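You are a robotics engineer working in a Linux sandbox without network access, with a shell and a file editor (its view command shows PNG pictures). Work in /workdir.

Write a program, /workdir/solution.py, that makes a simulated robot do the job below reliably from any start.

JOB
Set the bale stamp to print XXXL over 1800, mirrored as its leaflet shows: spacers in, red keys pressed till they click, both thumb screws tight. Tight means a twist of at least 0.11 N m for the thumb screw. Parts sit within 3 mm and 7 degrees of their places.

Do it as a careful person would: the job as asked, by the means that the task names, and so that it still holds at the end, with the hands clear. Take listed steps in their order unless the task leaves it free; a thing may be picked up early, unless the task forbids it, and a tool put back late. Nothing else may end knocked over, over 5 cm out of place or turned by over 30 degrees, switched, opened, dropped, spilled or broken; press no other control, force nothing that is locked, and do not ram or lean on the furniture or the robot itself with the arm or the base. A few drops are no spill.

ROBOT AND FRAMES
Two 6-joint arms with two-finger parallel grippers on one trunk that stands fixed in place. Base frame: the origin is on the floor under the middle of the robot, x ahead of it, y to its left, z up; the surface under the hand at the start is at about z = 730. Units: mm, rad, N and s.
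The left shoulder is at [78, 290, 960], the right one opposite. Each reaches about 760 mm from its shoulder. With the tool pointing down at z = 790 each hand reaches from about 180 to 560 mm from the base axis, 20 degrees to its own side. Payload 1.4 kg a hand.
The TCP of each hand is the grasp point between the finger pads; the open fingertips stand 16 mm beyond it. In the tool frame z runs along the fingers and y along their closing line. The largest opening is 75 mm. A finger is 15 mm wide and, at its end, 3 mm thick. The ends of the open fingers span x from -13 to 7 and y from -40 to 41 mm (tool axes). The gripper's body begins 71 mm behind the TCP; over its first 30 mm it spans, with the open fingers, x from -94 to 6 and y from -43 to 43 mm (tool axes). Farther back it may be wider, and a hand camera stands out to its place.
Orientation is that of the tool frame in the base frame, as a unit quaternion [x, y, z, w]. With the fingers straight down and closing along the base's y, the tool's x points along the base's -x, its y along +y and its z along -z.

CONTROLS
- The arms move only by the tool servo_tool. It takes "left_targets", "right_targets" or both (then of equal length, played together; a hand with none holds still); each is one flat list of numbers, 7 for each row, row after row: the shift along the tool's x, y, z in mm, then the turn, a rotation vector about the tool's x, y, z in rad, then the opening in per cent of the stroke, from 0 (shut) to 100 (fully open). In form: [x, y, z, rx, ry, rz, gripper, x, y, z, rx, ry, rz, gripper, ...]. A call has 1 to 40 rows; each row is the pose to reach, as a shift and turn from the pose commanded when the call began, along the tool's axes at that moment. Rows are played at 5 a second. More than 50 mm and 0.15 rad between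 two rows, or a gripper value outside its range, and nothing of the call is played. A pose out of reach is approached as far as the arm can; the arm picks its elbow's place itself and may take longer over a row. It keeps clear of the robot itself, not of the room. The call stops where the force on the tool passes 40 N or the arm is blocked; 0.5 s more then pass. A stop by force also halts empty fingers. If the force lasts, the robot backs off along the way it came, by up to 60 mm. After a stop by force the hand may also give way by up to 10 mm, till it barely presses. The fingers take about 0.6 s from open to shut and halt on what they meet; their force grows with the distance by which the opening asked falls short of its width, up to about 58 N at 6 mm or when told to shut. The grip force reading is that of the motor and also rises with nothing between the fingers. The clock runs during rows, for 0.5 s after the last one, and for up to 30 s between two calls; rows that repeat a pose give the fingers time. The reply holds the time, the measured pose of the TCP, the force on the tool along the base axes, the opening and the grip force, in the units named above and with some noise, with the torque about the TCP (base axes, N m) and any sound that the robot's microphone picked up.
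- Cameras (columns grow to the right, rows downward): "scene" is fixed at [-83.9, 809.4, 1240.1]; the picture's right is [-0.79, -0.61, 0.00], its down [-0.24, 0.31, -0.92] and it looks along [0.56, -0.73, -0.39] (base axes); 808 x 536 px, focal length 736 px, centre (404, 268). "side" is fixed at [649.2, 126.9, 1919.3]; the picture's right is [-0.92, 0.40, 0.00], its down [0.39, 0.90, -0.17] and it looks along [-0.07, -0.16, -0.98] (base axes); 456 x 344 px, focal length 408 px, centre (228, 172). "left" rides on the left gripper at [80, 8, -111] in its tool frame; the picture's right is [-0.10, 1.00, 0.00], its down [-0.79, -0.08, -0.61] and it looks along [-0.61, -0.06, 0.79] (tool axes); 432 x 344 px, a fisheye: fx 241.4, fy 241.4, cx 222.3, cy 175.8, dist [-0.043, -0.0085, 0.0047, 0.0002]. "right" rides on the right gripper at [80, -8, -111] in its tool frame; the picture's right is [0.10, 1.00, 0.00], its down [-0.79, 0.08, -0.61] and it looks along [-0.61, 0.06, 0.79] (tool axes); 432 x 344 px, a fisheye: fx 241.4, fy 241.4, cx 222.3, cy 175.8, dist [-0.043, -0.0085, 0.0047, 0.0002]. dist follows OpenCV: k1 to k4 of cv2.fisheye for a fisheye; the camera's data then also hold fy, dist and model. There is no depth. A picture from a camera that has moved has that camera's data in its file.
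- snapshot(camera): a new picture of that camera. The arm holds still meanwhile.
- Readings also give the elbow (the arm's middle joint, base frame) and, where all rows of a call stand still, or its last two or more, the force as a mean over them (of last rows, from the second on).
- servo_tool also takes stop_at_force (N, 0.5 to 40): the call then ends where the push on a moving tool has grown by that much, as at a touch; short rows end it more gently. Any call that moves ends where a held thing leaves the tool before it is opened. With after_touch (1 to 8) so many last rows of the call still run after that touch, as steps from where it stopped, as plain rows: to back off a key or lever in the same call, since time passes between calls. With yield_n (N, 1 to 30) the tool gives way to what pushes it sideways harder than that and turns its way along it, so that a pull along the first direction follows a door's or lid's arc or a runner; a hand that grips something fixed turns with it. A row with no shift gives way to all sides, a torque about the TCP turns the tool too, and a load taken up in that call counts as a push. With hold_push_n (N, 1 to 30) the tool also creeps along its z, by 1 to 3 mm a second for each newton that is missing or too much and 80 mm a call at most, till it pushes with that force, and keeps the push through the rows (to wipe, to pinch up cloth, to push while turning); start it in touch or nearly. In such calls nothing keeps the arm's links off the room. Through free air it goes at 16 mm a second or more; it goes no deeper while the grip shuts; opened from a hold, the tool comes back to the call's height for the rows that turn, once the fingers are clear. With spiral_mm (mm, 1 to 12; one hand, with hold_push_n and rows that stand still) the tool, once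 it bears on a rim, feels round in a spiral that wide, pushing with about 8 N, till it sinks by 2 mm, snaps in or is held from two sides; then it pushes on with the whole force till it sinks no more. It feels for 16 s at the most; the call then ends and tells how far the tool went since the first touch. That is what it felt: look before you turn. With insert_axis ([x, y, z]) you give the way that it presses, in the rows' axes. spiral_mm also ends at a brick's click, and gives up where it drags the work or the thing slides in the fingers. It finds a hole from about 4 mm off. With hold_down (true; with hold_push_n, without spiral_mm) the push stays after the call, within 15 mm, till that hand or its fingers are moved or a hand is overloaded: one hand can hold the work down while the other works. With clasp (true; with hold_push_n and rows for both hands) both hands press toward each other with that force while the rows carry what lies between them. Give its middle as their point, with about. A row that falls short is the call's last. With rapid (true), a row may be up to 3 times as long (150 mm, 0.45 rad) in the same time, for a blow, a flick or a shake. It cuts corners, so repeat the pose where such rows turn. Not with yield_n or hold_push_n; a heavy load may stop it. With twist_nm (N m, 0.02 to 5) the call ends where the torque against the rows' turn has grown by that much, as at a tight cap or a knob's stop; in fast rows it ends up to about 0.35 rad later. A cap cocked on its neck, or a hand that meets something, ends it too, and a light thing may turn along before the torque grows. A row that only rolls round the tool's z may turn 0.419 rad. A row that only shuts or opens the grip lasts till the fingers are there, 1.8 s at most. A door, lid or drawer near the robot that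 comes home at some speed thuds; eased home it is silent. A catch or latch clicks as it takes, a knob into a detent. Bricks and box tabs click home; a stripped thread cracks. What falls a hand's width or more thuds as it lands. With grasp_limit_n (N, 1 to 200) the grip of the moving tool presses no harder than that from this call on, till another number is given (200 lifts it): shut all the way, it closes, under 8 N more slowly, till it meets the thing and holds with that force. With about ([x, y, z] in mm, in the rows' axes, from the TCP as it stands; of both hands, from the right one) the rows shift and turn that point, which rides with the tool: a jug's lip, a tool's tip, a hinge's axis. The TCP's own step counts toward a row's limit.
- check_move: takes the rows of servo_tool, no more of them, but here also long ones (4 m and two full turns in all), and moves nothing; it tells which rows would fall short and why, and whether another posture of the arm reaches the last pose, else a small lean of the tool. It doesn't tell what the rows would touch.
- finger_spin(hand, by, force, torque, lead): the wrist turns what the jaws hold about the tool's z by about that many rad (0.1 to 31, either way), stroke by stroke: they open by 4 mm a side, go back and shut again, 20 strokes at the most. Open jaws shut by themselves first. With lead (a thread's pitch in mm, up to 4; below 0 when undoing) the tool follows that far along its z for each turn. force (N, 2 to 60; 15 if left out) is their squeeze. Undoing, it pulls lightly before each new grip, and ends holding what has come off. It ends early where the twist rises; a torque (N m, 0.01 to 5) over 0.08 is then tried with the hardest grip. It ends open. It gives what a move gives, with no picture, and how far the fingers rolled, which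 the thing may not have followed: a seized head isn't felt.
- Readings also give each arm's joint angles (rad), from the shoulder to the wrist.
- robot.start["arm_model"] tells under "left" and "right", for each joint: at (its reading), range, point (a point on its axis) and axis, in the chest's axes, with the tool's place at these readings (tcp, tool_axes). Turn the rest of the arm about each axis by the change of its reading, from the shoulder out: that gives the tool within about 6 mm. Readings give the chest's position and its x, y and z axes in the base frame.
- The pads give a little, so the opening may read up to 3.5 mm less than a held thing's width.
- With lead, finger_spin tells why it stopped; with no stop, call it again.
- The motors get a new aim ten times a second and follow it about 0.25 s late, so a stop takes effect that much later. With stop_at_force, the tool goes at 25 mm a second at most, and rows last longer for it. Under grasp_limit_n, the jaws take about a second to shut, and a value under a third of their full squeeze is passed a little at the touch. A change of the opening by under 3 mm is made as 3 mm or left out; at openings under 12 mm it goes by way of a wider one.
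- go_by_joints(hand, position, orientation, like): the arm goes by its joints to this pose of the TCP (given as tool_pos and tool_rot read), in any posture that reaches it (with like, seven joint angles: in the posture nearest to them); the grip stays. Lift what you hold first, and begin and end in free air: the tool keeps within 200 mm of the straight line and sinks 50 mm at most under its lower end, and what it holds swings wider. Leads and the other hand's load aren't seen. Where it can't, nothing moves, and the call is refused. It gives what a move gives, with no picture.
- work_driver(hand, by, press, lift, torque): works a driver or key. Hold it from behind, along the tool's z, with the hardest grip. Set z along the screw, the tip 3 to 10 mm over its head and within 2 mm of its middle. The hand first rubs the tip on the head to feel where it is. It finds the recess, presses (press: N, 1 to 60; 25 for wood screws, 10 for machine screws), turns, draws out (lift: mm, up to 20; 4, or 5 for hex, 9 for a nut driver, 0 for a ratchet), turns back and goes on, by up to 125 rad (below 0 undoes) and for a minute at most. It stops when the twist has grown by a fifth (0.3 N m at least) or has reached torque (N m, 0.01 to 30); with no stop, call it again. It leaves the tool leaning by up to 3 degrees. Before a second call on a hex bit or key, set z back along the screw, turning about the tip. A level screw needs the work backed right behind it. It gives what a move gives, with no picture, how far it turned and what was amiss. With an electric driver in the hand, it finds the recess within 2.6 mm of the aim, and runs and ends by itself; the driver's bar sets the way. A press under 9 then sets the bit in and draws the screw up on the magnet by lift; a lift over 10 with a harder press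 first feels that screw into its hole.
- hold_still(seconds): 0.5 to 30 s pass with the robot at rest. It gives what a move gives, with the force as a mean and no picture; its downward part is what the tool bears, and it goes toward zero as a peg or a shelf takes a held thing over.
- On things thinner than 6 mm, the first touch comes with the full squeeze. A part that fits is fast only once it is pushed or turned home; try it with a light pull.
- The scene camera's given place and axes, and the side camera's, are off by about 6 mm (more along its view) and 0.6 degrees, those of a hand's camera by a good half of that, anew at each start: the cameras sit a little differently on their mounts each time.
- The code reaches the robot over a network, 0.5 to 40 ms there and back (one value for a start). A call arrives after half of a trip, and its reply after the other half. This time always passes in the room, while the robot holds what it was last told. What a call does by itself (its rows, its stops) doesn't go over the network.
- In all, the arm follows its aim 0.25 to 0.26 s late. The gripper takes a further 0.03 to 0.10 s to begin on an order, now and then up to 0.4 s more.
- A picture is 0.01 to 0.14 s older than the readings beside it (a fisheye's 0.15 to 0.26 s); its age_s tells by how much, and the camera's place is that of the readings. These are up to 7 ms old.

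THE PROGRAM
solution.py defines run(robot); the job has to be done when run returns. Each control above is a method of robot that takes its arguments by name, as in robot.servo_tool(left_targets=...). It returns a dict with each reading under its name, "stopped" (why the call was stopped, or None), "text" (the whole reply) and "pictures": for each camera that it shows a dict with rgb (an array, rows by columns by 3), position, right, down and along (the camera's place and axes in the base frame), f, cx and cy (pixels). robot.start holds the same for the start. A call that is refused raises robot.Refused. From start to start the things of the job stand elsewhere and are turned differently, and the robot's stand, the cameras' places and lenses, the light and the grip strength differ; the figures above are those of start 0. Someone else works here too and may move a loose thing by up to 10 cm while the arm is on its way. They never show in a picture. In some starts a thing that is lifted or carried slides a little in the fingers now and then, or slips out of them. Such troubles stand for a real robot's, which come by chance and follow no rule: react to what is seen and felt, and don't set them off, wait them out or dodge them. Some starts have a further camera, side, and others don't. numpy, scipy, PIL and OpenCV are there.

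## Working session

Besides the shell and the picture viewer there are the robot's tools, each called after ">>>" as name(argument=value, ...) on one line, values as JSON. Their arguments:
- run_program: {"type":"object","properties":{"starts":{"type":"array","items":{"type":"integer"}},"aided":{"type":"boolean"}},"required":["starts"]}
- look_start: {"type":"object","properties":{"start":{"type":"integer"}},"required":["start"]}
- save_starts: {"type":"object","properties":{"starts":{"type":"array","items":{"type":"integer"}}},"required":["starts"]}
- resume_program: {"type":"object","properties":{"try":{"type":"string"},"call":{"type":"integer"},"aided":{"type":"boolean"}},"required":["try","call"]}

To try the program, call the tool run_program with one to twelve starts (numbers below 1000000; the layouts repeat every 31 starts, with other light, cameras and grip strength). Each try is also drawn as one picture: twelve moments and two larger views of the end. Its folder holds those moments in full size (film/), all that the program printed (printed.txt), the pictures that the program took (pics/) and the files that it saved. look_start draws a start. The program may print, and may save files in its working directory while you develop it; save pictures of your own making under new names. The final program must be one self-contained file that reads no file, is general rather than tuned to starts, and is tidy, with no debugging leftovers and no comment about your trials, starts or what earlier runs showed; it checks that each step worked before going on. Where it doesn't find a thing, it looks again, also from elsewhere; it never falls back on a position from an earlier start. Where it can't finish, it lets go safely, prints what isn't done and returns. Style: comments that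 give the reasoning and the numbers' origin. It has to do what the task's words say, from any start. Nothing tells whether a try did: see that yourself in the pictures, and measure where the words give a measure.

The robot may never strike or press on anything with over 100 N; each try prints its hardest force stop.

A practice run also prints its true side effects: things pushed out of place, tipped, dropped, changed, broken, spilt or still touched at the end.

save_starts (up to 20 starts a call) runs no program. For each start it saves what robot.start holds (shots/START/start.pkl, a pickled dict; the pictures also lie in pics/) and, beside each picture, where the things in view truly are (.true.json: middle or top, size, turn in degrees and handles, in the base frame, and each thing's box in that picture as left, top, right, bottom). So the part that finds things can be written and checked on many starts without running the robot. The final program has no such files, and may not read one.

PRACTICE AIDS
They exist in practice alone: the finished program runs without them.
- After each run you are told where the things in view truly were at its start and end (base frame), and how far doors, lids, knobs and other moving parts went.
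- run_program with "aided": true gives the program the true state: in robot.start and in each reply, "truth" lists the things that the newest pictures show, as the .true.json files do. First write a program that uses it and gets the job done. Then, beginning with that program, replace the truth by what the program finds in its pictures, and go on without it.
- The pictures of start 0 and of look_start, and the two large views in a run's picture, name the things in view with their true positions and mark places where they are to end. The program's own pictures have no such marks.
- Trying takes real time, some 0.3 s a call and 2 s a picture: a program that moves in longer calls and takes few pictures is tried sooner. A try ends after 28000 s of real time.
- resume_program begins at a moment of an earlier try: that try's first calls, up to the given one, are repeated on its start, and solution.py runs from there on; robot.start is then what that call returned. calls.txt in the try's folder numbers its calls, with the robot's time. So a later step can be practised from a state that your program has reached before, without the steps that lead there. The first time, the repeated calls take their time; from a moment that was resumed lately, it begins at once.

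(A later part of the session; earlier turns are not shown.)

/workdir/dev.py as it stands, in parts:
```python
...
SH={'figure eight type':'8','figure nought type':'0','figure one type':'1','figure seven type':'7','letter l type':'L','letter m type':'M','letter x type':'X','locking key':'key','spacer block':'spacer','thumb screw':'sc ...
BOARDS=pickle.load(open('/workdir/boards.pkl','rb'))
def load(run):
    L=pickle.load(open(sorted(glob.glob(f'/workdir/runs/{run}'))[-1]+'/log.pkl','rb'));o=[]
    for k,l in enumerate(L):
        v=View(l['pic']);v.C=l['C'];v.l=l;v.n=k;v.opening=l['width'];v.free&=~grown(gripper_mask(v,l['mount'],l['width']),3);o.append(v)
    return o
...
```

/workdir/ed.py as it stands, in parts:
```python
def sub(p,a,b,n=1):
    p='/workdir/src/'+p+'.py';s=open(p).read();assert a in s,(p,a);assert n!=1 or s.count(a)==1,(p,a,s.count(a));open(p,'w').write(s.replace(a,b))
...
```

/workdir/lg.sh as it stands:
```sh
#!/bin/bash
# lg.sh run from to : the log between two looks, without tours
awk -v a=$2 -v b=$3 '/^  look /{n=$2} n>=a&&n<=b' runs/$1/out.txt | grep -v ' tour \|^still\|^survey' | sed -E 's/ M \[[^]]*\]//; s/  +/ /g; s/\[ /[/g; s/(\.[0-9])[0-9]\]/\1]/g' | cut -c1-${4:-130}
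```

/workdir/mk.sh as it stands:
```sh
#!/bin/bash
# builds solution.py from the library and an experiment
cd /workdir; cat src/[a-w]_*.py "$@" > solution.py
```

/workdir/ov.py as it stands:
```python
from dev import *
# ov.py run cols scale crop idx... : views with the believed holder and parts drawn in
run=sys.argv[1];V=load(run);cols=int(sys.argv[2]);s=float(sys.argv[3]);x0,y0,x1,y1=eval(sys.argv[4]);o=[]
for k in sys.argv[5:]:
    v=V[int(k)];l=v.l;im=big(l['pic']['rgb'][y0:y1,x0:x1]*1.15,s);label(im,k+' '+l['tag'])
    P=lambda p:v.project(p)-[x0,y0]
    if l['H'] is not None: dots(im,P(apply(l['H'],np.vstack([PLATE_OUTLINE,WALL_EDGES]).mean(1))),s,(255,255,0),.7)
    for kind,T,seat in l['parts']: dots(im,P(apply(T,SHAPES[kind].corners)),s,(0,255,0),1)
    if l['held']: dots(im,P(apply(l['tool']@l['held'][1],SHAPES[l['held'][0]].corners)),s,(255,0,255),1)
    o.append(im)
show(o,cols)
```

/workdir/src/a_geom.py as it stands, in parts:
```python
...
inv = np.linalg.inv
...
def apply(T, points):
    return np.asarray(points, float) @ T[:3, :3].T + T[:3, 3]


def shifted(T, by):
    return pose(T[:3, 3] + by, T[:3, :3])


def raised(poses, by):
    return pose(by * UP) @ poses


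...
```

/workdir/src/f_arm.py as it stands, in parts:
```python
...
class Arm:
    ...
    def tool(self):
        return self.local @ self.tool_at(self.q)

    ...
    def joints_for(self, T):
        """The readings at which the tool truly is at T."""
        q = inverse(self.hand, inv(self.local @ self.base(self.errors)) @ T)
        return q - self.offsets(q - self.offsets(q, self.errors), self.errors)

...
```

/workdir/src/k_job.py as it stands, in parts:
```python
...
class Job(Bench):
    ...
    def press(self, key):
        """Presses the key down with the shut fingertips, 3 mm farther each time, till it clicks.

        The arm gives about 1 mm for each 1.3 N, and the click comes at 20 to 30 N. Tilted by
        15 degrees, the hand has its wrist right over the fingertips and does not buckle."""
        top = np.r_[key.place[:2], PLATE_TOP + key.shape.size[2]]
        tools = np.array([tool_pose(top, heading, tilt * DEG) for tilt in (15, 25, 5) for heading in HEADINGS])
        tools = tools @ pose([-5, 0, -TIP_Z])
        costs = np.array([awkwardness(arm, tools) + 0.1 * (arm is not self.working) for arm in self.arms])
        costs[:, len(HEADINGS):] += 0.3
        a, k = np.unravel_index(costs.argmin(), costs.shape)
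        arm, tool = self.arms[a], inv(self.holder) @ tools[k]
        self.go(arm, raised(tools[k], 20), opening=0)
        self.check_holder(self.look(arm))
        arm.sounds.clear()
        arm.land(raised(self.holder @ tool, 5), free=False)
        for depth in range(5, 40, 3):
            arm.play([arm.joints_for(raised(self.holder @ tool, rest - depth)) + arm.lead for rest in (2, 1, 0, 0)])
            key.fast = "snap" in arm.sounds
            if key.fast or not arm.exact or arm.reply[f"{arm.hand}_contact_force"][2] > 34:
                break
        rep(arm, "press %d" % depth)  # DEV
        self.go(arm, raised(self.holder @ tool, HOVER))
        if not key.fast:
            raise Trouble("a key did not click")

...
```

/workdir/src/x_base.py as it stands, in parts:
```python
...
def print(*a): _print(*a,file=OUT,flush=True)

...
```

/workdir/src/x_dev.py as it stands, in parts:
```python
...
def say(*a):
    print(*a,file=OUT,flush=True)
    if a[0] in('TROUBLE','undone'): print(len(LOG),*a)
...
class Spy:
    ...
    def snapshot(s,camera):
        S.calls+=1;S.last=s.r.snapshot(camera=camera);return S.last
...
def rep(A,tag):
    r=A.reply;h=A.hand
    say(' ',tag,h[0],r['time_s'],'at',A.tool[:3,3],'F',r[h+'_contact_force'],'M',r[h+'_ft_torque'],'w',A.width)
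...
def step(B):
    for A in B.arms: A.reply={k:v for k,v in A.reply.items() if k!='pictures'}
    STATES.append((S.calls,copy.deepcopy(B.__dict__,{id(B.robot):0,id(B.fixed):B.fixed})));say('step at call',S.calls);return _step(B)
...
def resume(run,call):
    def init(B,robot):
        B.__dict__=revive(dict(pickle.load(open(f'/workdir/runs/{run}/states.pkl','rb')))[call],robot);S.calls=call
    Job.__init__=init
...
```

```bash
cd /workdir && python - <<'E'
import pickle
for r,ks in (('017_start30',(75,76,77,79,80,93,106)),('017_start0',(108,109,110,123,136))):
  L=pickle.load(open(f'runs/{r}/log.pkl','rb'))
  for k in ks:
    print(k,L[k]['tag'],[(t['name'][:3],t['centre'],t.get('yaw'),t.get('tilt')) for t in L[k]['truth'] if ('key' in t['name'] or 'spacer' in t['name'] or 'holder' in t['name']) and t['centre'][2]!=751])
E
cat > src/y.py <<'E'
resume('017_start30',288)
_play=Arm.play
def play(A,*a,**k):
    r=_play(A,*a,**k)
    if A.opening==0 and A.tool[2,3]<60:
        rep(A,'p');s=A.robot.snapshot(camera=A.hand);say('     ',[(t['centre'],t['tilt']) for t in s['truth'] if 'key' in t['name']],A.reply.get('heard'),s.get('heard'))
    return r
Arm.play=play
def _run(robot):
    job=Job(robot)
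    try: job.step()
    except Trouble as t: say('TROUBLE',t)
E
./mk.sh src/x_dev.py src/y.py
```

```text
75 set_block [('spa', [437.0, 83.0, 758.0], 70.0, 0), ('spa', [490.0, 63.0, 758.0], 70.0, 0), ('loc', [495.0, 77.0, 760.0], 70.0, 0), ('sta', [439.0, 7.0, 749.0], -110.0, 0)]
76 press [('spa', [437.0, 83.0, 758.0], 70.0, 0), ('spa', [490.0, 63.0, 758.0], 70.0, 0), ('loc', [495.0, 77.0, 760.0], 70.0, 0), ('sta', [439.0, 7.0, 749.0], -110.0, 0)]
77 take [('spa', [437.0, 83.0, 758.0], 70.0, 0), ('spa', [490.0, 63.0, 758.0], 70.0, 0), ('loc', [496.0, 79.0, 759.0], 70.0, 0)]
79 set_block [('spa', [437.0, 82.0, 758.0], 70.0, 0), ('spa', [490.0, 63.0, 758.0], 70.0, 0), ('loc', [442.0, 96.0, 760.0], 70.0, 0), ('loc', [496.0, 79.0, 759.0], 70.0, 0), ('sta', [439.0, 7.0, 749.0], -110.0, 0)]
80 press [('spa', [437.0, 82.0, 758.0], 70.0, 0), ('spa', [490.0, 63.0, 758.0], 70.0, 0), ('loc', [442.0, 96.0, 760.0], 70.0, 0), ('loc', [496.0, 79.0, 759.0], 70.0, 0), ('sta', [439.0, 7.0, 749.0], -110.0, 0)]
93 press [('spa', [437.0, 82.0, 758.0], 70.0, 0), ('spa', [490.0, 63.0, 758.0], 70.0, 0), ('loc', [443.0, 96.0, 760.0], 69.0, 0), ('loc', [496.0, 79.0, 759.0], 70.0, 0), ('sta', [440.0, 7.0, 749.0], -110.0, 0)]
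106 press [('spa', [437.0, 82.0, 758.0], 70.0, 0), ('spa', [490.0, 62.0, 758.0], 70.0, 0), ('loc', [443.0, 95.0, 760.0], 70.0, 0), ('loc', [496.0, 78.0, 759.0], 70.0, 0), ('sta', [440.0, 7.0, 749.0], -110.0, 0)]
108 carry [('spa', [497.0, 2.0, 758.0], 113.0, 0), ('spa', [445.0, -19.0, 758.0], -67.0, 0), ('loc', [487.0, 26.0, 789.0], 113.0, 0), ('sta', [498.0, -73.0, 749.0], -67.0, 0)]
109 set_block [('spa', [497.0, 1.0, 758.0], 113.0, 0), ('spa', [445.0, -19.0, 758.0], -67.0, 0), ('loc', [491.0, 17.0, 760.0], 114.0, 0), ('sta', [498.0, -74.0, 749.0], -68.0, 0)]
110 press [('spa', [497.0, 1.0, 758.0], 113.0, 0), ('spa', [445.0, -19.0, 758.0], -67.0, 0), ('loc', [491.0, 17.0, 760.0], 114.0, 0), ('sta', [498.0, -74.0, 749.0], -68.0, 0)]
123 press [('spa', [498.0, 1.0, 758.0], 113.0, 0), ('spa', [446.0, -19.0, 758.0], -67.0, 0), ('loc', [491.0, 17.0, 760.0], 112.0, 0), ('sta', [498.0, -74.0, 749.0], -68.0, 0)]
136 press [('spa', [498.0, 1.0, 758.0], 113.0, 0), ('spa', [446.0, -19.0, 758.0], -68.0, 0), ('loc', [492.0, 17.0, 760.0], 112.0, 0), ('sta', [499.0, -74.0, 749.0], -68.0, 0)]
```

>>> resume_program(try="017_start30", call=288, aided=true)

```text
start 30: the program ran to its end; ended at 805 s after 23 calls; force stops 0; side effects: none; picture: runs/018_start30/film.png
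truly, at the start (base frame, mm): letter x type middle [398.0, 96.0, 752.0], turned 124.0 degrees; letter x type middle [587.0, 418.0, 752.0], turned 79.0 degrees; letter x type middle [387.0, 16.0, 752.0], turned 139.0 degrees; letter l type middle [544.0, 311.0, 752.0], turned -144.0 degrees; spacer block middle [624.0, 212.0, 750.0], turned 91.0 degrees; figure one type middle [502.0, 320.0, 752.0], turned -115.0 degrees; figure eight type middle [354.0, 77.0, 752.0], turned 97.0 degrees; figure nought type middle [429.0, 336.0, 752.0], turned -157.0 degrees; figure nought type middle [387.0, 461.0, 752.0], turned 45.0 degrees; spacer block middle [563.0, -133.0, 750.0], turned 81.0 degrees; locking key middle [456.0, 178.0, 751.0], turned 0.0 degrees; locking key middle [330.0, 122.0, 751.0], turned -73.0 degrees; thumb screw middle [471.0, -132.0, 751.0], turned -153.0 degrees; thumb screw middle [374.0, 143.0, 751.0], turned 14.0 degrees; spare label bundle middle [385.0, -228.0, 742.0], turned -84.0 degrees; thread reel middle [465.0, -230.0, 757.0], turned 90.0 degrees
truly, at the end (base frame, mm): letter x type middle [464.0, -9.0, 760.0], turned 70.0 degrees; letter x type middle [478.0, 29.0, 760.0], turned -110.0 degrees; letter x type middle [471.0, 10.0, 760.0], turned 70.0 degrees; letter l type middle [484.0, 47.0, 760.0], turned -110.0 degrees; spacer block middle [437.0, 82.0, 758.0], turned 69.0 degrees; figure one type middle [411.0, 8.0, 760.0], turned -110.0 degrees; figure eight type middle [417.0, 25.0, 760.0], turned 70.0 degrees; figure nought type middle [423.0, 44.0, 760.0], turned -111.0 degrees; figure nought type middle [431.0, 64.0, 760.0], turned 69.0 degrees; spacer block middle [490.0, 63.0, 758.0], turned 70.0 degrees; locking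 key middle [443.0, 96.0, 760.0], turned 69.0 degrees; locking key middle [496.0, 79.0, 759.0], turned 70.0 degrees; thumb screw middle [471.0, -132.0, 751.0], turned -153.0 degrees; thumb screw middle [374.0, 143.0, 751.0], turned 14.0 degrees; stamp type holder middle [440.0, 7.0, 749.0], turned -110.0 degrees; blue work board middle [485.0, 150.0, 742.0], turned -90.0 degrees
1 TROUBLE a key did not click
24 1
```

```bash
cd /workdir && cat runs/018_start30/out.txt | cut -c1-160; ls runs/018_start30/pics | head -30; cat mont.py; sed -n 1,60p dev.py
```

```text
step at call 288
  look 80 l press [ 0.18 -0.12  0.32] 0.82 0.62 [105.75 -31.93 -20.19] 
  p l 790.7 at [ 52.42 -41.88  53.41] F [-0.5, -0.7, 0.7] M [0.02, 0.03, 0.03] w 0.0
      [([442.0, 96.0, 760.0], 0), ([496.0, 79.0, 759.0], 0)] None None
  p l 792.1 at [ 50.93 -42.06  47.09] F [-1.5, 2.1, 11.0] M [0.0, -0.04, -0.01] w 0.0
      [([443.0, 98.0, 760.0], 9), ([496.0, 79.0, 759.0], 0)] None None
  p l 793.5 at [ 50.63 -42.3   46.22] F [-2.9, 2.8, 15.5] M [0.05, -0.04, -0.03] w 0.0
      [([443.0, 98.0, 760.0], 11), ([496.0, 79.0, 759.0], 0)] None None
  p l 794.9 at [ 50.53 -42.48  45.77] F [-1.5, 0.8, 20.8] M [0.05, -0.04, -0.04] w 0.0
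      [([443.0, 98.0, 760.0], 11), ([496.0, 79.0, 759.0], 0)] None None
  p l 796.3 at [ 50.18 -42.43  44.91] F [-3.5, 2.5, 24.8] M [0.05, -0.03, -0.04] w 0.0
      [([443.0, 98.0, 760.0], 11), ([496.0, 79.0, 759.0], 0)] None None
  p l 797.7 at [ 49.95 -42.89  43.6 ] F [-1.8, 1.6, 28.7] M [0.08, -0.08, -0.03] w 0.0
      [([443.0, 98.0, 760.0], 11), ([496.0, 79.0, 759.0], 0)] None None
  p l 799.1 at [ 48.83 -45.17  40.65] F [-2.4, 3.1, 28.8] M [0.01, -0.04, -0.05] w 0.0
      [([443.0, 98.0, 760.0], 11), ([496.0, 79.0, 759.0], 0)] None None
  p l 800.5 at [ 47.69 -45.46  38.91] F [-2.6, 2.7, 31.2] M [0.05, -0.09, -0.04] w 0.0
      [([444.0, 98.0, 760.0], 12), ([496.0, 79.0, 759.0], 0)] None None
  p l 801.9 at [ 47.78 -45.26  38.1 ] F [-5.4, 3.8, 36.7] M [0.03, -0.13, -0.03] w 0.0
      [([444.0, 98.0, 760.0], 12), ([496.0, 79.0, 759.0], 0)] None None
  press 26 l 801.9 at [ 47.78 -45.26  38.1 ] F [-5.4, 3.8, 36.7] M [0.03, -0.13, -0.03] w 0.0
TROUBLE a key did not click
334_left.json
334_left.png
338_left.json
338_left.png
340_left.json
340_left.png
342_left.json
342_left.png
344_left.json
344_left.png
346_left.json
346_left.png
348_left.json
348_left.png
350_left.json
350_left.png
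352_left.json
352_left.png
354_left.json
354_left.png
356_left.json
356_left.png
import sys,glob
from PIL import Image, ImageDraw
def mont(files,out,cols=3,scale=1.5,crop=None):
    ims=[Image.open(f).convert('RGB') for f in files]
    if crop: ims=[i.crop(crop) for i in ims]
    w=int(max(i.width for i in ims)*scale);h=int(max(i.height for i in ims)*scale)
    M=Image.new('RGB',(w*cols,h*((len(ims)+cols-1)//cols)))
    for j,(f,i) in enumerate(zip(files,ims)):
        i=i.resize((int(i.width*scale),int(i.height*scale)),Image.LANCZOS)
        ImageDraw.Draw(i).text((3,3),f.split('/')[-1],fill=(255,255,0))
        M.paste(i,((j%cols)*w,(j//cols)*h))
    M.save(out)
if __name__=='__main__':
    mont(sys.argv[3:],'/workdir/v/a.png',int(sys.argv[1]),float(sys.argv[2]))
import os
os.environ['OMP_NUM_THREADS']='1';os.environ['OPENBLAS_NUM_THREADS']='1'
import glob,pickle,json,time,sys
for _f in sorted(glob.glob('/workdir/src/[a-w]_*.py')): exec(compile(open(_f).read(),_f,'exec'))
np.set_printoptions(precision=2,suppress=True,linewidth=200)
def start(s): return pickle.load(open(f'/workdir/shots/{s}/start.pkl','rb'))
def show(ims,cols,name='a'):
    h=max(i.shape[0] for i in ims);w=max(i.shape[1] for i in ims)
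    M=np.zeros((h*((len(ims)+cols-1)//cols),w*cols,3),np.uint8)
    for j,i in enumerate(ims):
        i=np.clip(i,0,255).astype(np.uint8)
        if i.ndim==2:i=np.dstack([i]*3)
        M[j//cols*h:,j%cols*w:][:i.shape[0],:i.shape[1]]=i
    cv2.imwrite(f'/workdir/v/{name}.png',M[...,::-1])
def big(rgb,s): return cv2.resize(np.clip(rgb,0,255).astype(np.uint8),None,fx=s,fy=s,interpolation=cv2.INTER_CUBIC)
def dots(im,px,s,c=(255,0,0),r=1):
    for p in np.reshape(px,(-1,2)): cv2.circle(im,tuple(int(v) for v in np.round(((p+.5)*s-.5)*16)),int(r*16),c,-1,16,4)
def label(im,t,p=(2,10),c=(255,255,0),sz=.4): cv2.putText(im,str(t),(int(p[0]),int(p[1])),0,sz,c,1,16)
SH={'figure eight type':'8','figure nought type':'0','figure one type':'1','figure seven type':'7','letter l type':'L','letter m type':'M','letter x type':'X','locking key':'key','spacer block':'spacer','thumb screw':'screw'}
BOARDS=pickle.load(open('/workdir/boards.pkl','rb'))
def load(run):
    L=pickle.load(open(sorted(glob.glob(f'/workdir/runs/{run}'))[-1]+'/log.pkl','rb'));o=[]
    for k,l in enumerate(L):
        v=View(l['pic']);v.C=l['C'];v.l=l;v.n=k;v.opening=l['width'];v.free&=~grown(gripper_mask(v,l['mount'],l['width']),3);o.append(v)
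    return o
def truths(views,s):
    W=BOARDS[s%31];d={}
    for v in views:
        for t in v.l['truth'] or []:
            if t['name'] in SH:
                p=apply(inv(W),t['centre'])
                for k in list(d):
                    if norm(d[k]['p']-p)<8: del d[k]
                d[t['name'],tuple(p.round())]=dict(kind=SH[t['name']],p=p,yaw=t['yaw']*DEG-yaw_of(W),tilt=t['tilt'],size=t['size'],n=v.n,ft=t['foot_top_z'])
    return list(d.values())
```

```bash
cd /workdir && python - <<'E'
from ed import *
sub('src/k_job.py','''            arm.play([arm.joints_for(raised(self.holder @ tool, rest - depth)) + arm.lead for rest in (2, 1, 0, 0)])
''','''            arm.play([arm.joints_for(self.holder @ shifted(tool, (depth - rest) * np.array([0.3, 0, -1]))) + arm.lead
                      for rest in (2, 1, 0, 0)])
''')
E
./mk.sh src/x_dev.py src/y.py; cat ed.py; ./lg.sh 017_start0 58 63; ./lg.sh 017_start0 79 85
```

```text
def sub(p,a,b,n=1):
    p='/workdir/src/'+p+'.py';s=open(p).read();assert a in s,(p,a);assert n!=1 or s.count(a)==1,(p,a,s.count(a));open(p,'w').write(s.replace(a,b))
def between(p,a,b,new):
    """replaces from the start of a up to (not including) b"""
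    p='/workdir/src/'+p+'.py';s=open(p).read();i=s.index(a);j=s.index(b,i+1) if b else len(s);open(p,'w').write(s[:i]+new+s[j:])
 look 58 r take [-0.07 0.79 1.4] 0.80 0.74 [86.8 -3.19 22.7] 
refit [-0.32 0.07 0. 0. 0. 0.0] 0.59
 shut r 581.0 at [275.93 21.58 28.4] F [-2.4, 0.1, 2.5] w 21.1
 land r carry h12 off [1.9 -0.7 -4.4] lag [-1 15 -17 20 7 9] [-0.6, 0.1, 0.1] [0.52 1.22 0.63 1.29 1.54 1.7]
 look 59 r carry [0.63 0.03 0.1] 0.82 0.73 [87.09 -3.4 22.6] 
in hand [-1.50 0.31 0.4]
 in [-6.77 -0.25 2.4] r 589.5 at [43.14 8.33 39.7] F [0.3, 0.8, 0.0] w 21.1
 slid [0.48 0.3 4.3] 12 r 594.5 at [50.43 11.92 41.5] F [1.0, 4.4, 1.0] w 21.1
 down [0.05 -0.37 2.9] r 595.5 at [50.2 11.18 40.0] F [-4.6, 0.0, 2.2] w 21.1
 land r let_go h12 off [1.1 0.8 -2.9] lag [-1 15 -21 17 7 5] [0.2, -0.2, -0.6] [0.49 1.21 0.6 1.32 1.49 1.7]
 look 60 r set_block [0.24 -0.34 -0.1] 0.83 0.81 [87.01 -3.19 22.7] 
stands spacer 0.35 0.43
 look 61 r set_block [0.06 -0.25 0.4] 0.83 0.59 [87.11 -3.08 22.7] 
stands spacer 0.51 0.59
TROUBLE the spacer does not stand in its channel
step at call 237
 look 79 r put_down [0.08 -0.05 0.3] 0.67 0.60 [87.58 -3.88 22.7] 
put [-0.95 1.35 0. 0. 0. 0.0] 0.59
step at call 285
transfer spacer [175.12 -75.29 10.5 ] [-0. 0. 1.] left 0.31 True tilt 25 [48.17 9.98 18.5 ] [0. 0. 1.]
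 look 80 l take [-0.28 0.79 0.5] 0.79 0.63 [86.62 -3.3 22.9] 
refit [0.91 -1.19 0. -0. -0. -0.0] 0.62
 shut l 771.3 at [172.41 -77.43 30.3] F [0.7, -1.8, 5.0] w 20.8
 look 81 l carry [0.55 -0.34 0.5] 0.72 0.58 [86.86 -3.04 22.9] 
in hand [-1.00 0.44 0.5]
 land l set_block h25 off [5. 2.3 5.9] lag [2 -7 -9 0 -7 9] [-2.0, 0.4, 3.4] [0.56 0.96 1.22 0.59 1.33 -0.5]
 in [-0.92 0.17 8.0] l 779.0 at [43.08 9.03 47.0] F [-2.0, 0.4, 3.4] w 20.8
 look 82 l carry [-0.79 0.08 -0.2] 0.69 0.61 [86.87 -3.09 22.9] 
in hand [0.00 0.56 0.5]
 land l set_block h25 off [1. -0.9 17.1] lag [-2 -31 -15 46 -8 14] [-6.9, 5.5, 26.5] [0.56 0.93 1.21 0.64 1.33 -0.5]
 in [-6.2 -1.45 19.1] l 785.4 at [39.04 5.74 58.2] F [-6.9, 5.5, 26.5] w 20.8
 look 83 l carry [-0.44 0.42 -0.0] 0.75 0.56 [86.92 -2.96 23. ] 
in hand [0.00 0.56 0.5]
 land l set_block h25 off [0.4 -2. 15.2] lag [0 -28 -15 49 -3 13] [-5.5, 6.5, 25.8] [0.56 0.94 1.21 0.64 1.33 -0.5]
 in [-7.29 -2.19 17.2] l 791.5 at [38.52 4.75 56.3] F [-5.5, 6.5, 25.8] w 20.8
TROUBLE the spacer did not go into its channel
step at call 299
 look 84 l carry [-0.46 0.16 0.2] 0.76 0.68 [87.16 -3.29 22.7 ] STALE
in hand [0.75 0.46 0.5]
 down l 798.5 at [-3.77 48.88 31.2] F [-0.4, 1.3, 0.4] w 20.8
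 look 85 l put_down [0.48 -0.78 -0.7] 0.65 0.70 [87.15 -3.25 22.7] STALE
put [0.15 -0.46 0. 0. 0. 0.0] 0.59Traceback (most recent call last):
  File "<stdin>", line 2, in <module>
  File "/workdir/ed.py", line 2, in sub
    p='/workdir/src/'+p+'.py';s=open(p).read();assert a in s,(p,a);assert n!=1 or s.count(a)==1,(p,a,s.count(a));open(p,'w').write(s.replace(a,b))
                                ~~~~^^^
FileNotFoundError: [Errno 2] No such file or directory: '/workdir/src/src/k_job.py.py'
```

>>> resume_program(try="017_start30", call=288, aided=true)

```text
start 30: the program ran to its end; ended at 805 s after 23 calls; force stops 0; side effects: none; picture: runs/019_start30/film.png
truly, at the start (base frame, mm): letter x type middle [398.0, 96.0, 752.0], turned 124.0 degrees; letter x type middle [587.0, 418.0, 752.0], turned 79.0 degrees; letter x type middle [387.0, 16.0, 752.0], turned 139.0 degrees; letter l type middle [544.0, 311.0, 752.0], turned -144.0 degrees; spacer block middle [624.0, 212.0, 750.0], turned 91.0 degrees; figure one type middle [502.0, 320.0, 752.0], turned -115.0 degrees; figure eight type middle [354.0, 77.0, 752.0], turned 97.0 degrees; figure nought type middle [429.0, 336.0, 752.0], turned -157.0 degrees; figure nought type middle [387.0, 461.0, 752.0], turned 45.0 degrees; spacer block middle [563.0, -133.0, 750.0], turned 81.0 degrees; locking key middle [456.0, 178.0, 751.0], turned 0.0 degrees; locking key middle [330.0, 122.0, 751.0], turned -73.0 degrees; thumb screw middle [471.0, -132.0, 751.0], turned -153.0 degrees; thumb screw middle [374.0, 143.0, 751.0], turned 14.0 degrees; spare label bundle middle [385.0, -228.0, 742.0], turned -84.0 degrees; thread reel middle [465.0, -230.0, 757.0], turned 90.0 degrees
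truly, at the end (base frame, mm): letter x type middle [464.0, -9.0, 760.0], turned 70.0 degrees; letter x type middle [478.0, 29.0, 760.0], turned -110.0 degrees; letter x type middle [471.0, 10.0, 760.0], turned 70.0 degrees; letter l type middle [484.0, 47.0, 760.0], turned -110.0 degrees; spacer block middle [437.0, 82.0, 758.0], turned 70.0 degrees; figure one type middle [411.0, 8.0, 760.0], turned -110.0 degrees; figure eight type middle [417.0, 25.0, 760.0], turned 70.0 degrees; figure nought type middle [423.0, 44.0, 760.0], turned -110.0 degrees; figure nought type middle [431.0, 64.0, 760.0], turned 70.0 degrees; spacer block middle [490.0, 63.0, 758.0], turned 70.0 degrees; locking key middle [443.0, 96.0, 760.0], turned 70.0 degrees; locking key middle [496.0, 79.0, 759.0], turned 70.0 degrees; thumb screw middle [471.0, -132.0, 751.0], turned -153.0 degrees; thumb screw middle [374.0, 143.0, 751.0], turned 14.0 degrees; stamp type holder middle [440.0, 7.0, 749.0], turned -110.0 degrees; blue work board middle [485.0, 150.0, 742.0], turned -90.0 degrees
1 TROUBLE a key did not click
25 1
```

```bash
cd /workdir && cat runs/019_start30/out.txt | cut -c1-160; ./lg.sh 017_start16 24 50
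```

```text
step at call 288
  look 80 l press [0.25 0.21 0.5 ] 0.86 0.63 [105.73 -31.99 -20.25] 
  p l 790.6 at [ 52.68 -41.9   52.71] F [-0.3, 0.5, 1.2] M [0.01, 0.03, 0.05] w 0.0
      [([442.0, 96.0, 760.0], 0), ([496.0, 79.0, 759.0], 0)] None None
  p l 792.0 at [ 49.96 -42.57  46.36] F [-2.2, 1.9, 9.9] M [0.04, 0.0, -0.01] w 0.0
      [([443.0, 98.0, 760.0], 11), ([496.0, 79.0, 759.0], 0)] None None
  p l 793.4 at [ 50.68 -42.37  46.38] F [-2.9, 2.8, 16.0] M [0.05, -0.05, -0.03] w 0.0
      [([443.0, 98.0, 760.0], 11), ([496.0, 79.0, 759.0], 0)] None None
  p l 794.8 at [ 50.74 -42.24  45.52] F [-0.2, 1.9, 20.7] M [0.0, -0.05, -0.08] w 0.0
      [([443.0, 98.0, 760.0], 11), ([496.0, 79.0, 759.0], 0)] None None
  p l 796.2 at [ 50.66 -42.4   45.09] F [-2.4, 3.7, 25.1] M [0.03, -0.09, -0.02] w 0.0
      [([443.0, 98.0, 760.0], 11), ([496.0, 79.0, 759.0], 0)] None None
  p l 797.6 at [ 50.51 -42.71  44.22] F [-2.2, 2.5, 27.5] M [0.04, -0.07, -0.01] w 0.0
      [([443.0, 98.0, 760.0], 11), ([496.0, 79.0, 759.0], 0)] None None
  p l 799.0 at [ 49.1  -45.57  40.82] F [-2.9, 3.4, 29.4] M [0.0, -0.06, -0.05] w 0.0
      [([443.0, 98.0, 760.0], 11), ([496.0, 79.0, 759.0], 0)] None None
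  p l 800.4 at [ 48.37 -45.04  39.52] F [-3.4, 2.7, 31.3] M [0.02, -0.05, -0.02] w 0.0
      [([443.0, 98.0, 760.0], 12), ([496.0, 79.0, 759.0], 0)] None None
  p l 801.8 at [ 48.64 -46.59  37.79] F [-5.1, 3.7, 37.1] M [0.03, -0.14, -0.07] w 0.0
      [([444.0, 98.0, 760.0], 12), ([496.0, 79.0, 759.0], 0)] None None
  press 26 l 801.8 at [ 48.64 -46.59  37.79] F [-5.1, 3.7, 37.1] M [0.03, -0.14, -0.07] w 0.0
TROUBLE a key did not click
 look 24 r carry [0.6 -0.05 0.1] 0.74 0.75 [-0.85 59.62 -0.2] 
in hand [-1.25 0.47 0.5]
 down r 224.5 at [142.54 -123.32 28.0] F [-0.1, 0.9, 0.7] w 21.0
 look 25 r put_down [0.44 0.66 0.6] 0.74 0.79 [-0.83 59.57 -0.2 ] 
put [0.59 1.12 0. 0. 0. -0.0] 0.70
step at call 66
drag [80. -70. 0. 0. 0. 0.4] []
 look 26 r drag [-0.63 -0.19 1.1] 0.82 0.71 [-0.19 60.29 -0.0] 
 shut r 244.9 at [24.5 32.13 29.6] F [-0.2, 0.0, 2.9] w 39.7
 dragged r 255.2 at [106.87 -22.39 30.5] F [4.0, 2.5, 0.1] w 39.7
 look 27 r drag [-0.13 0.14 1.1] 0.72 0.67 [72.16 -4.96 23.2] 
step at call 77
transfer X [69.82 -147.2 12. ] [0. 0. 1.] right 0.11 True tilt 0 [102.43 38.55 20. ] [0. 0. 1.]
 look 28 r take [0.13 0.53 0.0] 0.83 0.55 [72.36 -5.31 23.3 ] 
refit [0.5 0.32 0. 0. 0. 0.0] 0.64
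 shut r 276.2 at [70.48 -145.92 27.8] F [0.5, 0.0, 2.1] w 21.0
EVENT 279.0 stopped in row 11 (right hand): the held thing left the tool; the commanded pose is now the measured one None
TROUBLE a part slipped out of the fingers
step at call 82
gone? X [70.32 -146.89 12. ] 0.0 1.0
gone? X [70.32 -146.89 12. ] 0.0 1.0
 look 41 r study [0.07 0.06 1.2] 0.76 0.71 [71.91 -5.39 23.3] 
 look 42 r study [-0.29 0.21 1.2 ] 0.69 0.72 [72.23 -5.46 23.2] 
step at call 113
transfer X [-288.07 -28.65 12. ] [0. 0. 1.] left 0.52 True tilt 38 [102.51 38.04 20. ] [0. 0. 1.]
 look 43 l take [0.91 0.29 0.9] 0.92 0.67 [71.58 -6.23 22.8] 
refit [0.89 -0.24 0. 0. 0. 0.0] 0.65
 shut l 407.4 at [-291.07 -28.12 34.3] F [-2.4, 0.2, 4.1] w 20.8
 land l carry h12 off [-0.5 4.2 2.5] lag [-3 13 -40 29 13 14] [-0.7, 0.1, 1.3] [0.67 1.08 0.93 0.49 1.31 -0.3]
 look 44 l carry [0.78 1.17 2.4] 0.84 0.69 [71.6 -4.89 23.1] 
in hand [0.50 0.53 0.6]
 land l set_block h25 off [1.2 4.7 7.7] lag [-4 4 -40 30 6 15] [-0.9, 0.9, 3.2] [0.67 1.12 0.95 0.43 1.31 -0.3]
 in [-3.89 3.96 9.7] l 417.0 at [93.05 38.9 51.5] F [-0.9, 0.9, 3.2] w 20.8
 land l carry h12 off [-0.5 2.9 1.6] lag [-3 11 -33 26 10 12] [1.4, -1.8, 0.4] [0.67 1.08 0.93 0.49 1.31 -0.3]
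 look 45 l carry [-0.51 1.2 1.0] 0.83 0.67 [71.72 -5.03 23.2 ] 
in hand [0.25 0.65 0.6]
 land l set_block h25 off [1.1 4. 6.9] lag [-4 -1 -24 16 9 15] [-2.7, 1.5, 3.7] [0.67 1.11 0.98 0.41 1.31 -0.3]
 in [-4.14 3.44 8.9] l 423.2 at [92.97 38.07 50.4] F [-2.7, 1.5, 3.7] w 20.8
 land l carry h12 off [0.6 3.5 3.3] lag [-3 13 -41 30 10 15] [-0.4, 0.3, -0.1] [0.67 1.08 0.93 0.49 1.31 -0.3]
 look 46 l carry [-0.68 -0.22 -0.1] 0.84 0.72 [71.7 -4.85 23.1 ] 
in hand [0.00 0.66 0.6]
 land l set_block h25 off [1.1 3.3 6.6] lag [-3 2 -30 26 10 12] [-0.7, 1.2, 1.4] [0.67 1.11 0.97 0.42 1.31 -0.3]
 in [-4.55 2.74 8.6] l 429.4 at [93. 37.46 50.2] F [-0.7, 1.2, 1.4] w 20.8
TROUBLE the X did not go into its channel
step at call 127
 land l carry h12 off [0.2 2.6 1.9] lag [-2 14 -40 29 12 14] [1.8, -0.8, -0.2] [0.52 1.16 0.79 0.66 1.16 -0.6]
 look 47 l carry [-1.08 0.54 0.8] 0.81 0.75 [71.94 -5.4 23.2] STALE
in hand [0.00 0.55 0.5]
 land l put_down h25 off [0.3 2.9 4.8] lag [-3 3 -25 20 12 16] [-3.6, 2.2, -0.6] [0.52 1.19 0.84 0.57 1.16 -0.6]
 down l 436.2 at [31.4 76.88 39.2 ] F [-3.6, 2.2, -0.6] w 20.8
gone? X [35.34 78.14 12. ] 0.0 1.0
 look 48 l put_down [-0.97 -0.92 -1.3] 0.77 0.80 [71.97 -5.48 23.3] STALE
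put [-6.21 4.17 0. 0. 0. 0.4] 0.08
TROUBLE the X did not come to rest as it was put down
step at call 134
gone? X [29.12 82.32 12. ] 0.10998103 0.89217544
```

```bash
cd /workdir && grep -n "land l\|EVENT" runs/017_start16/out.txt | cut -c1-110 | head -14; echo; grep -n "land \|EVENT" runs/017_start20/out.txt | cut -c1-110 | head -24; python - <<'E'
import pickle
from dev import *
L=pickle.load(open(f'runs/017_start0/log.pkl','rb'));W=BOARDS[0]
for k in (59,60,61,76,77,78,79,81,82,83):
    print(k,L[k]['tag'],[(SH[t['name']],apply(inv(W),t['centre']).round().tolist(),t.get('yaw'),t.get('tilt')) for t in L[k]['truth'] if ('l type' in t['name'] or 'spacer' in t['name'])])
E
python ov.py 017_start0 3 2 100,20,340,240 59 60 61 81 82 83
```

```text
2:    land l tour h12 off [ 0.7 -1.1 -5.2] lag [ 3  7 -2  9  9 11] [1.8, -1.0, 0.7] [0.5  0.72 1.17 1.07 1.68 
4:    land l tour h12 off [-0.4 -0.4 -4.4] lag [  1  15 -20  23  10  12] [1.3, -0.7, -0.1] [ 0.3   1.02  0.7  
6:    land l tour h12 off [ 0.4 -1.2 -5. ] lag [ 1 10 -6 15  5  9] [3.3, -0.9, 0.8] [0.21 0.94 0.85 1.   1.9  
27:    land l close_up h12 off [-1.1 -0.3 -3.3] lag [ -1  12 -12  15   8   7] [4.5, -0.6, -0.7] [0.22 1.13 0.6
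57:EVENT 279.0 stopped in row 11 (right hand): the held thing left the tool; the commanded pose is now the mea
83:    land l carry h12 off [-0.5  4.2  2.5] lag [ -3  13 -40  29  13  14] [-0.7, 0.1, 1.3] [ 0.67  1.08  0.93
86:    land l set_block h25 off [1.2 4.7 7.7] lag [ -4   4 -40  30   6  15] [-0.9, 0.9, 3.2] [ 0.67  1.12  0.9
88:    land l carry h12 off [-0.5  2.9  1.6] lag [ -3  11 -33  26  10  12] [1.4, -1.8, 0.4] [ 0.67  1.08  0.93
91:    land l set_block h25 off [1.1 4.  6.9] lag [ -4  -1 -24  16   9  15] [-2.7, 1.5, 3.7] [ 0.67  1.11  0.9
93:    land l carry h12 off [0.6 3.5 3.3] lag [ -3  13 -41  30  10  15] [-0.4, 0.3, -0.1] [ 0.67  1.08  0.93  
96:    land l set_block h25 off [1.1 3.3 6.6] lag [ -3   2 -30  26  10  12] [-0.7, 1.2, 1.4] [ 0.67  1.11  0.9
100:    land l carry h12 off [0.2 2.6 1.9] lag [ -2  14 -40  29  12  14] [1.8, -0.8, -0.2] [ 0.52  1.16  0.79 
103:    land l put_down h25 off [0.3 2.9 4.8] lag [ -3   3 -25  20  12  16] [-3.6, 2.2, -0.6] [ 0.52  1.19  0.
132:    land l close_up h12 off [-0.3  3.1  6.7] lag [ -2  -1 -24  20  11  16] [-0.5, -0.5, 0.3] [ 0.45  1.08 

3:    land l tour h12 off [ 0.9 -0.6 -4.8] lag [2 4 1 4 8 9] [3.2, -1.5, -0.2] [ 0.43  0.87  0.96  0.92  1.42 
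11:    land r tour h12 off [-0.1 -0.5 -3.1] lag [0 1 2 5 6 4] [1.1, 0.4, 0.8] [0.13 0.68 1.31 0.81 1.87 0.57]
34:EVENT 202.7 stopped in row 6 (left hand): the held thing left the tool; the commanded pose is now the measu
37:    land l tour h12 off [-0.5 -0.4 -3.1] lag [-1  2  2  4  2  6] [1.2, -0.6, 1.1] [0.65 0.7  1.19 1.12 1.68
39:    land l tour h12 off [-0.7 -0.6 -5.3] lag [1 4 6 1 6 7] [3.3, -1.5, -0.2] [0.56 0.96 0.8  1.03 1.79 0.43
45:    land r tour h12 off [-0.8  0.6 -5. ] lag [ 2 12 -4  4 11 17] [2.7, 1.2, 0.4] [0.39 0.83 1.   1.33 1.61 
47:    land r tour h12 off [ 0.7 -0.5 -4.4] lag [  2  14 -10  15  14  16] [1.8, 0.9, -1.3] [0.46 0.95 0.82 1.1
49:    land r tour h12 off [1.  0.3 2.9] lag [-1 -5  0  6 11 15] [-0.6, 0.8, 0.4] [-0.07  0.63  1.37  0.78  1.
60:    land l close_on h28 off [-0.3  1.2  3.2] lag [ 0 -7 -3  9  7  8] [-1.0, -0.6, 0.8] [0.38 1.   1.21 0.96
76:    land r close_on h28 off [-0.5  2.2  2.6] lag [  0   3 -16  14  12  12] [0.9, -0.3, -0.2] [ 0.63  1.04  
79:    land r let_go h12 off [1.1 3.  1.9] lag [ -4   7 -20  17  11   7] [-1.1, -0.4, -0.6] [ 0.65  0.96  1.09
109:    land l let_go h12 off [-1.5 -0.8 -4.6] lag [ 0 -1 14 -4  7 13] [3.3, -0.9, -0.1] [ 0.58  1.09  0.87  0
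187:    land l carry h12 off [-0.7 -0.5 -3.7] lag [ 1  6 -3  7  7  5] [0.7, -2.4, -0.5] [ 0.69  1.08  0.87  1.
209:    land r take h12 off [-0.1 -2.2 -3.8] lag [ 1 11 -5  9 12 14] [3.3, 0.6, -1.4] [ 0.14  1.21  0.61  1.32
212:    land r close_on h28 off [ 0.6 -0.1  3.2] lag [-2 -5  1  6  9 12] [-2.2, 0.6, 0.6] [ 0.14  1.21  0.74  
227:    land l close_on h28 off [ 0.6 -0.6  3.4] lag [ 0 -7  0 10  2  7] [0.3, 1.0, 0.0] [ 0.97  1.16  0.87  0
238:EVENT 795.4 None snap
254:EVENT 847.9 None snap
266:    land r let_go h12 off [ 0.3 -0.8 -3.7] lag [  1  17 -20  17  15  13] [0.6, 0.7, -1.0] [0.58 1.2  0.63 
308:    land l tighten h12 off [0.6 1.  3. ] lag [  0   0 -16  18   6   9] [0.1, 0.8, 0.6] [0.46 1.   1.14 1.0
345:EVENT 1405.4 stopped in row 7 (left hand): the torque grew by the amount asked; the commanded pose is now 
348:    land l tighten h12 off [0.2 1.5 3.2] lag [  1  -1 -13  13   6   9] [-0.5, 0.2, 2.0] [0.43 1.16 0.84 1.
349:EVENT 1418.5 stopped in row 3 (left hand): the torque grew by the amount asked; the commanded pose is now 
361:    land r set_screw h12 off [-1.1 -2.7  3.7] lag [ -1 -11   8   7  -2  11] [-1.7, -1.8, 5.6] [0.23 0.93 1
59 carry [('L', [64.0, 17.0, 20.0], -67.0, 0), ('spacer', [43.0, 7.0, 43.0], 112.0, 1), ('spacer', [311.0, 194.0, 1.0], -114.0, 90)]
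60 set_block [('L', [64.0, 18.0, 20.0], -67.0, 0), ('spacer', [35.0, 5.0, 20.0], 113.0, 54), ('spacer', [311.0, 194.0, 1.0], -114.0, 90)]
61 set_block [('L', [64.0, 18.0, 20.0], -67.0, 0), ('spacer', [35.0, 5.0, 20.0], 113.0, 54), ('spacer', [311.0, 194.0, 1.0], -114.0, 90)]
76 put_down [('L', [64.0, 18.0, 20.0], -67.0, 0), ('spacer', [35.0, 5.0, 20.0], 113.0, 54), ('spacer', [210.0, -48.0, 11.0], -150.0, 90)]
77 take [('L', [64.0, 18.0, 20.0], -67.0, 0), ('spacer', [35.0, 5.0, 20.0], 113.0, 54), ('spacer', [210.0, -48.0, 11.0], -150.0, 90)]
78 carry [('L', [64.0, 18.0, 20.0], -67.0, 0), ('spacer', [35.0, 5.0, 20.0], 113.0, 54), ('spacer', [176.0, -77.0, 40.0], -75.0, 4)]
79 put_down [('L', [64.0, 18.0, 20.0], -67.0, 0), ('spacer', [35.0, 5.0, 20.0], 113.0, 54), ('spacer', [177.0, -76.0, 10.0], -75.0, 0)]
81 carry [('L', [64.0, 18.0, 20.0], -67.0, 0), ('spacer', [35.0, 5.0, 20.0], 113.0, 54), ('spacer', [41.0, 8.0, 50.0], -67.0, 1)]
82 carry [('L', [52.0, 12.0, 20.0], -66.0, 0), ('spacer', [33.0, 4.0, 18.0], 113.0, 0), ('spacer', [42.0, 8.0, 49.0], -67.0, 0)]
83 carry [('L', [52.0, 13.0, 20.0], -66.0, 0), ('spacer', [33.0, 4.0, 18.0], 112.0, 0), ('spacer', [41.0, 8.0, 48.0], -67.0, 0)]
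```

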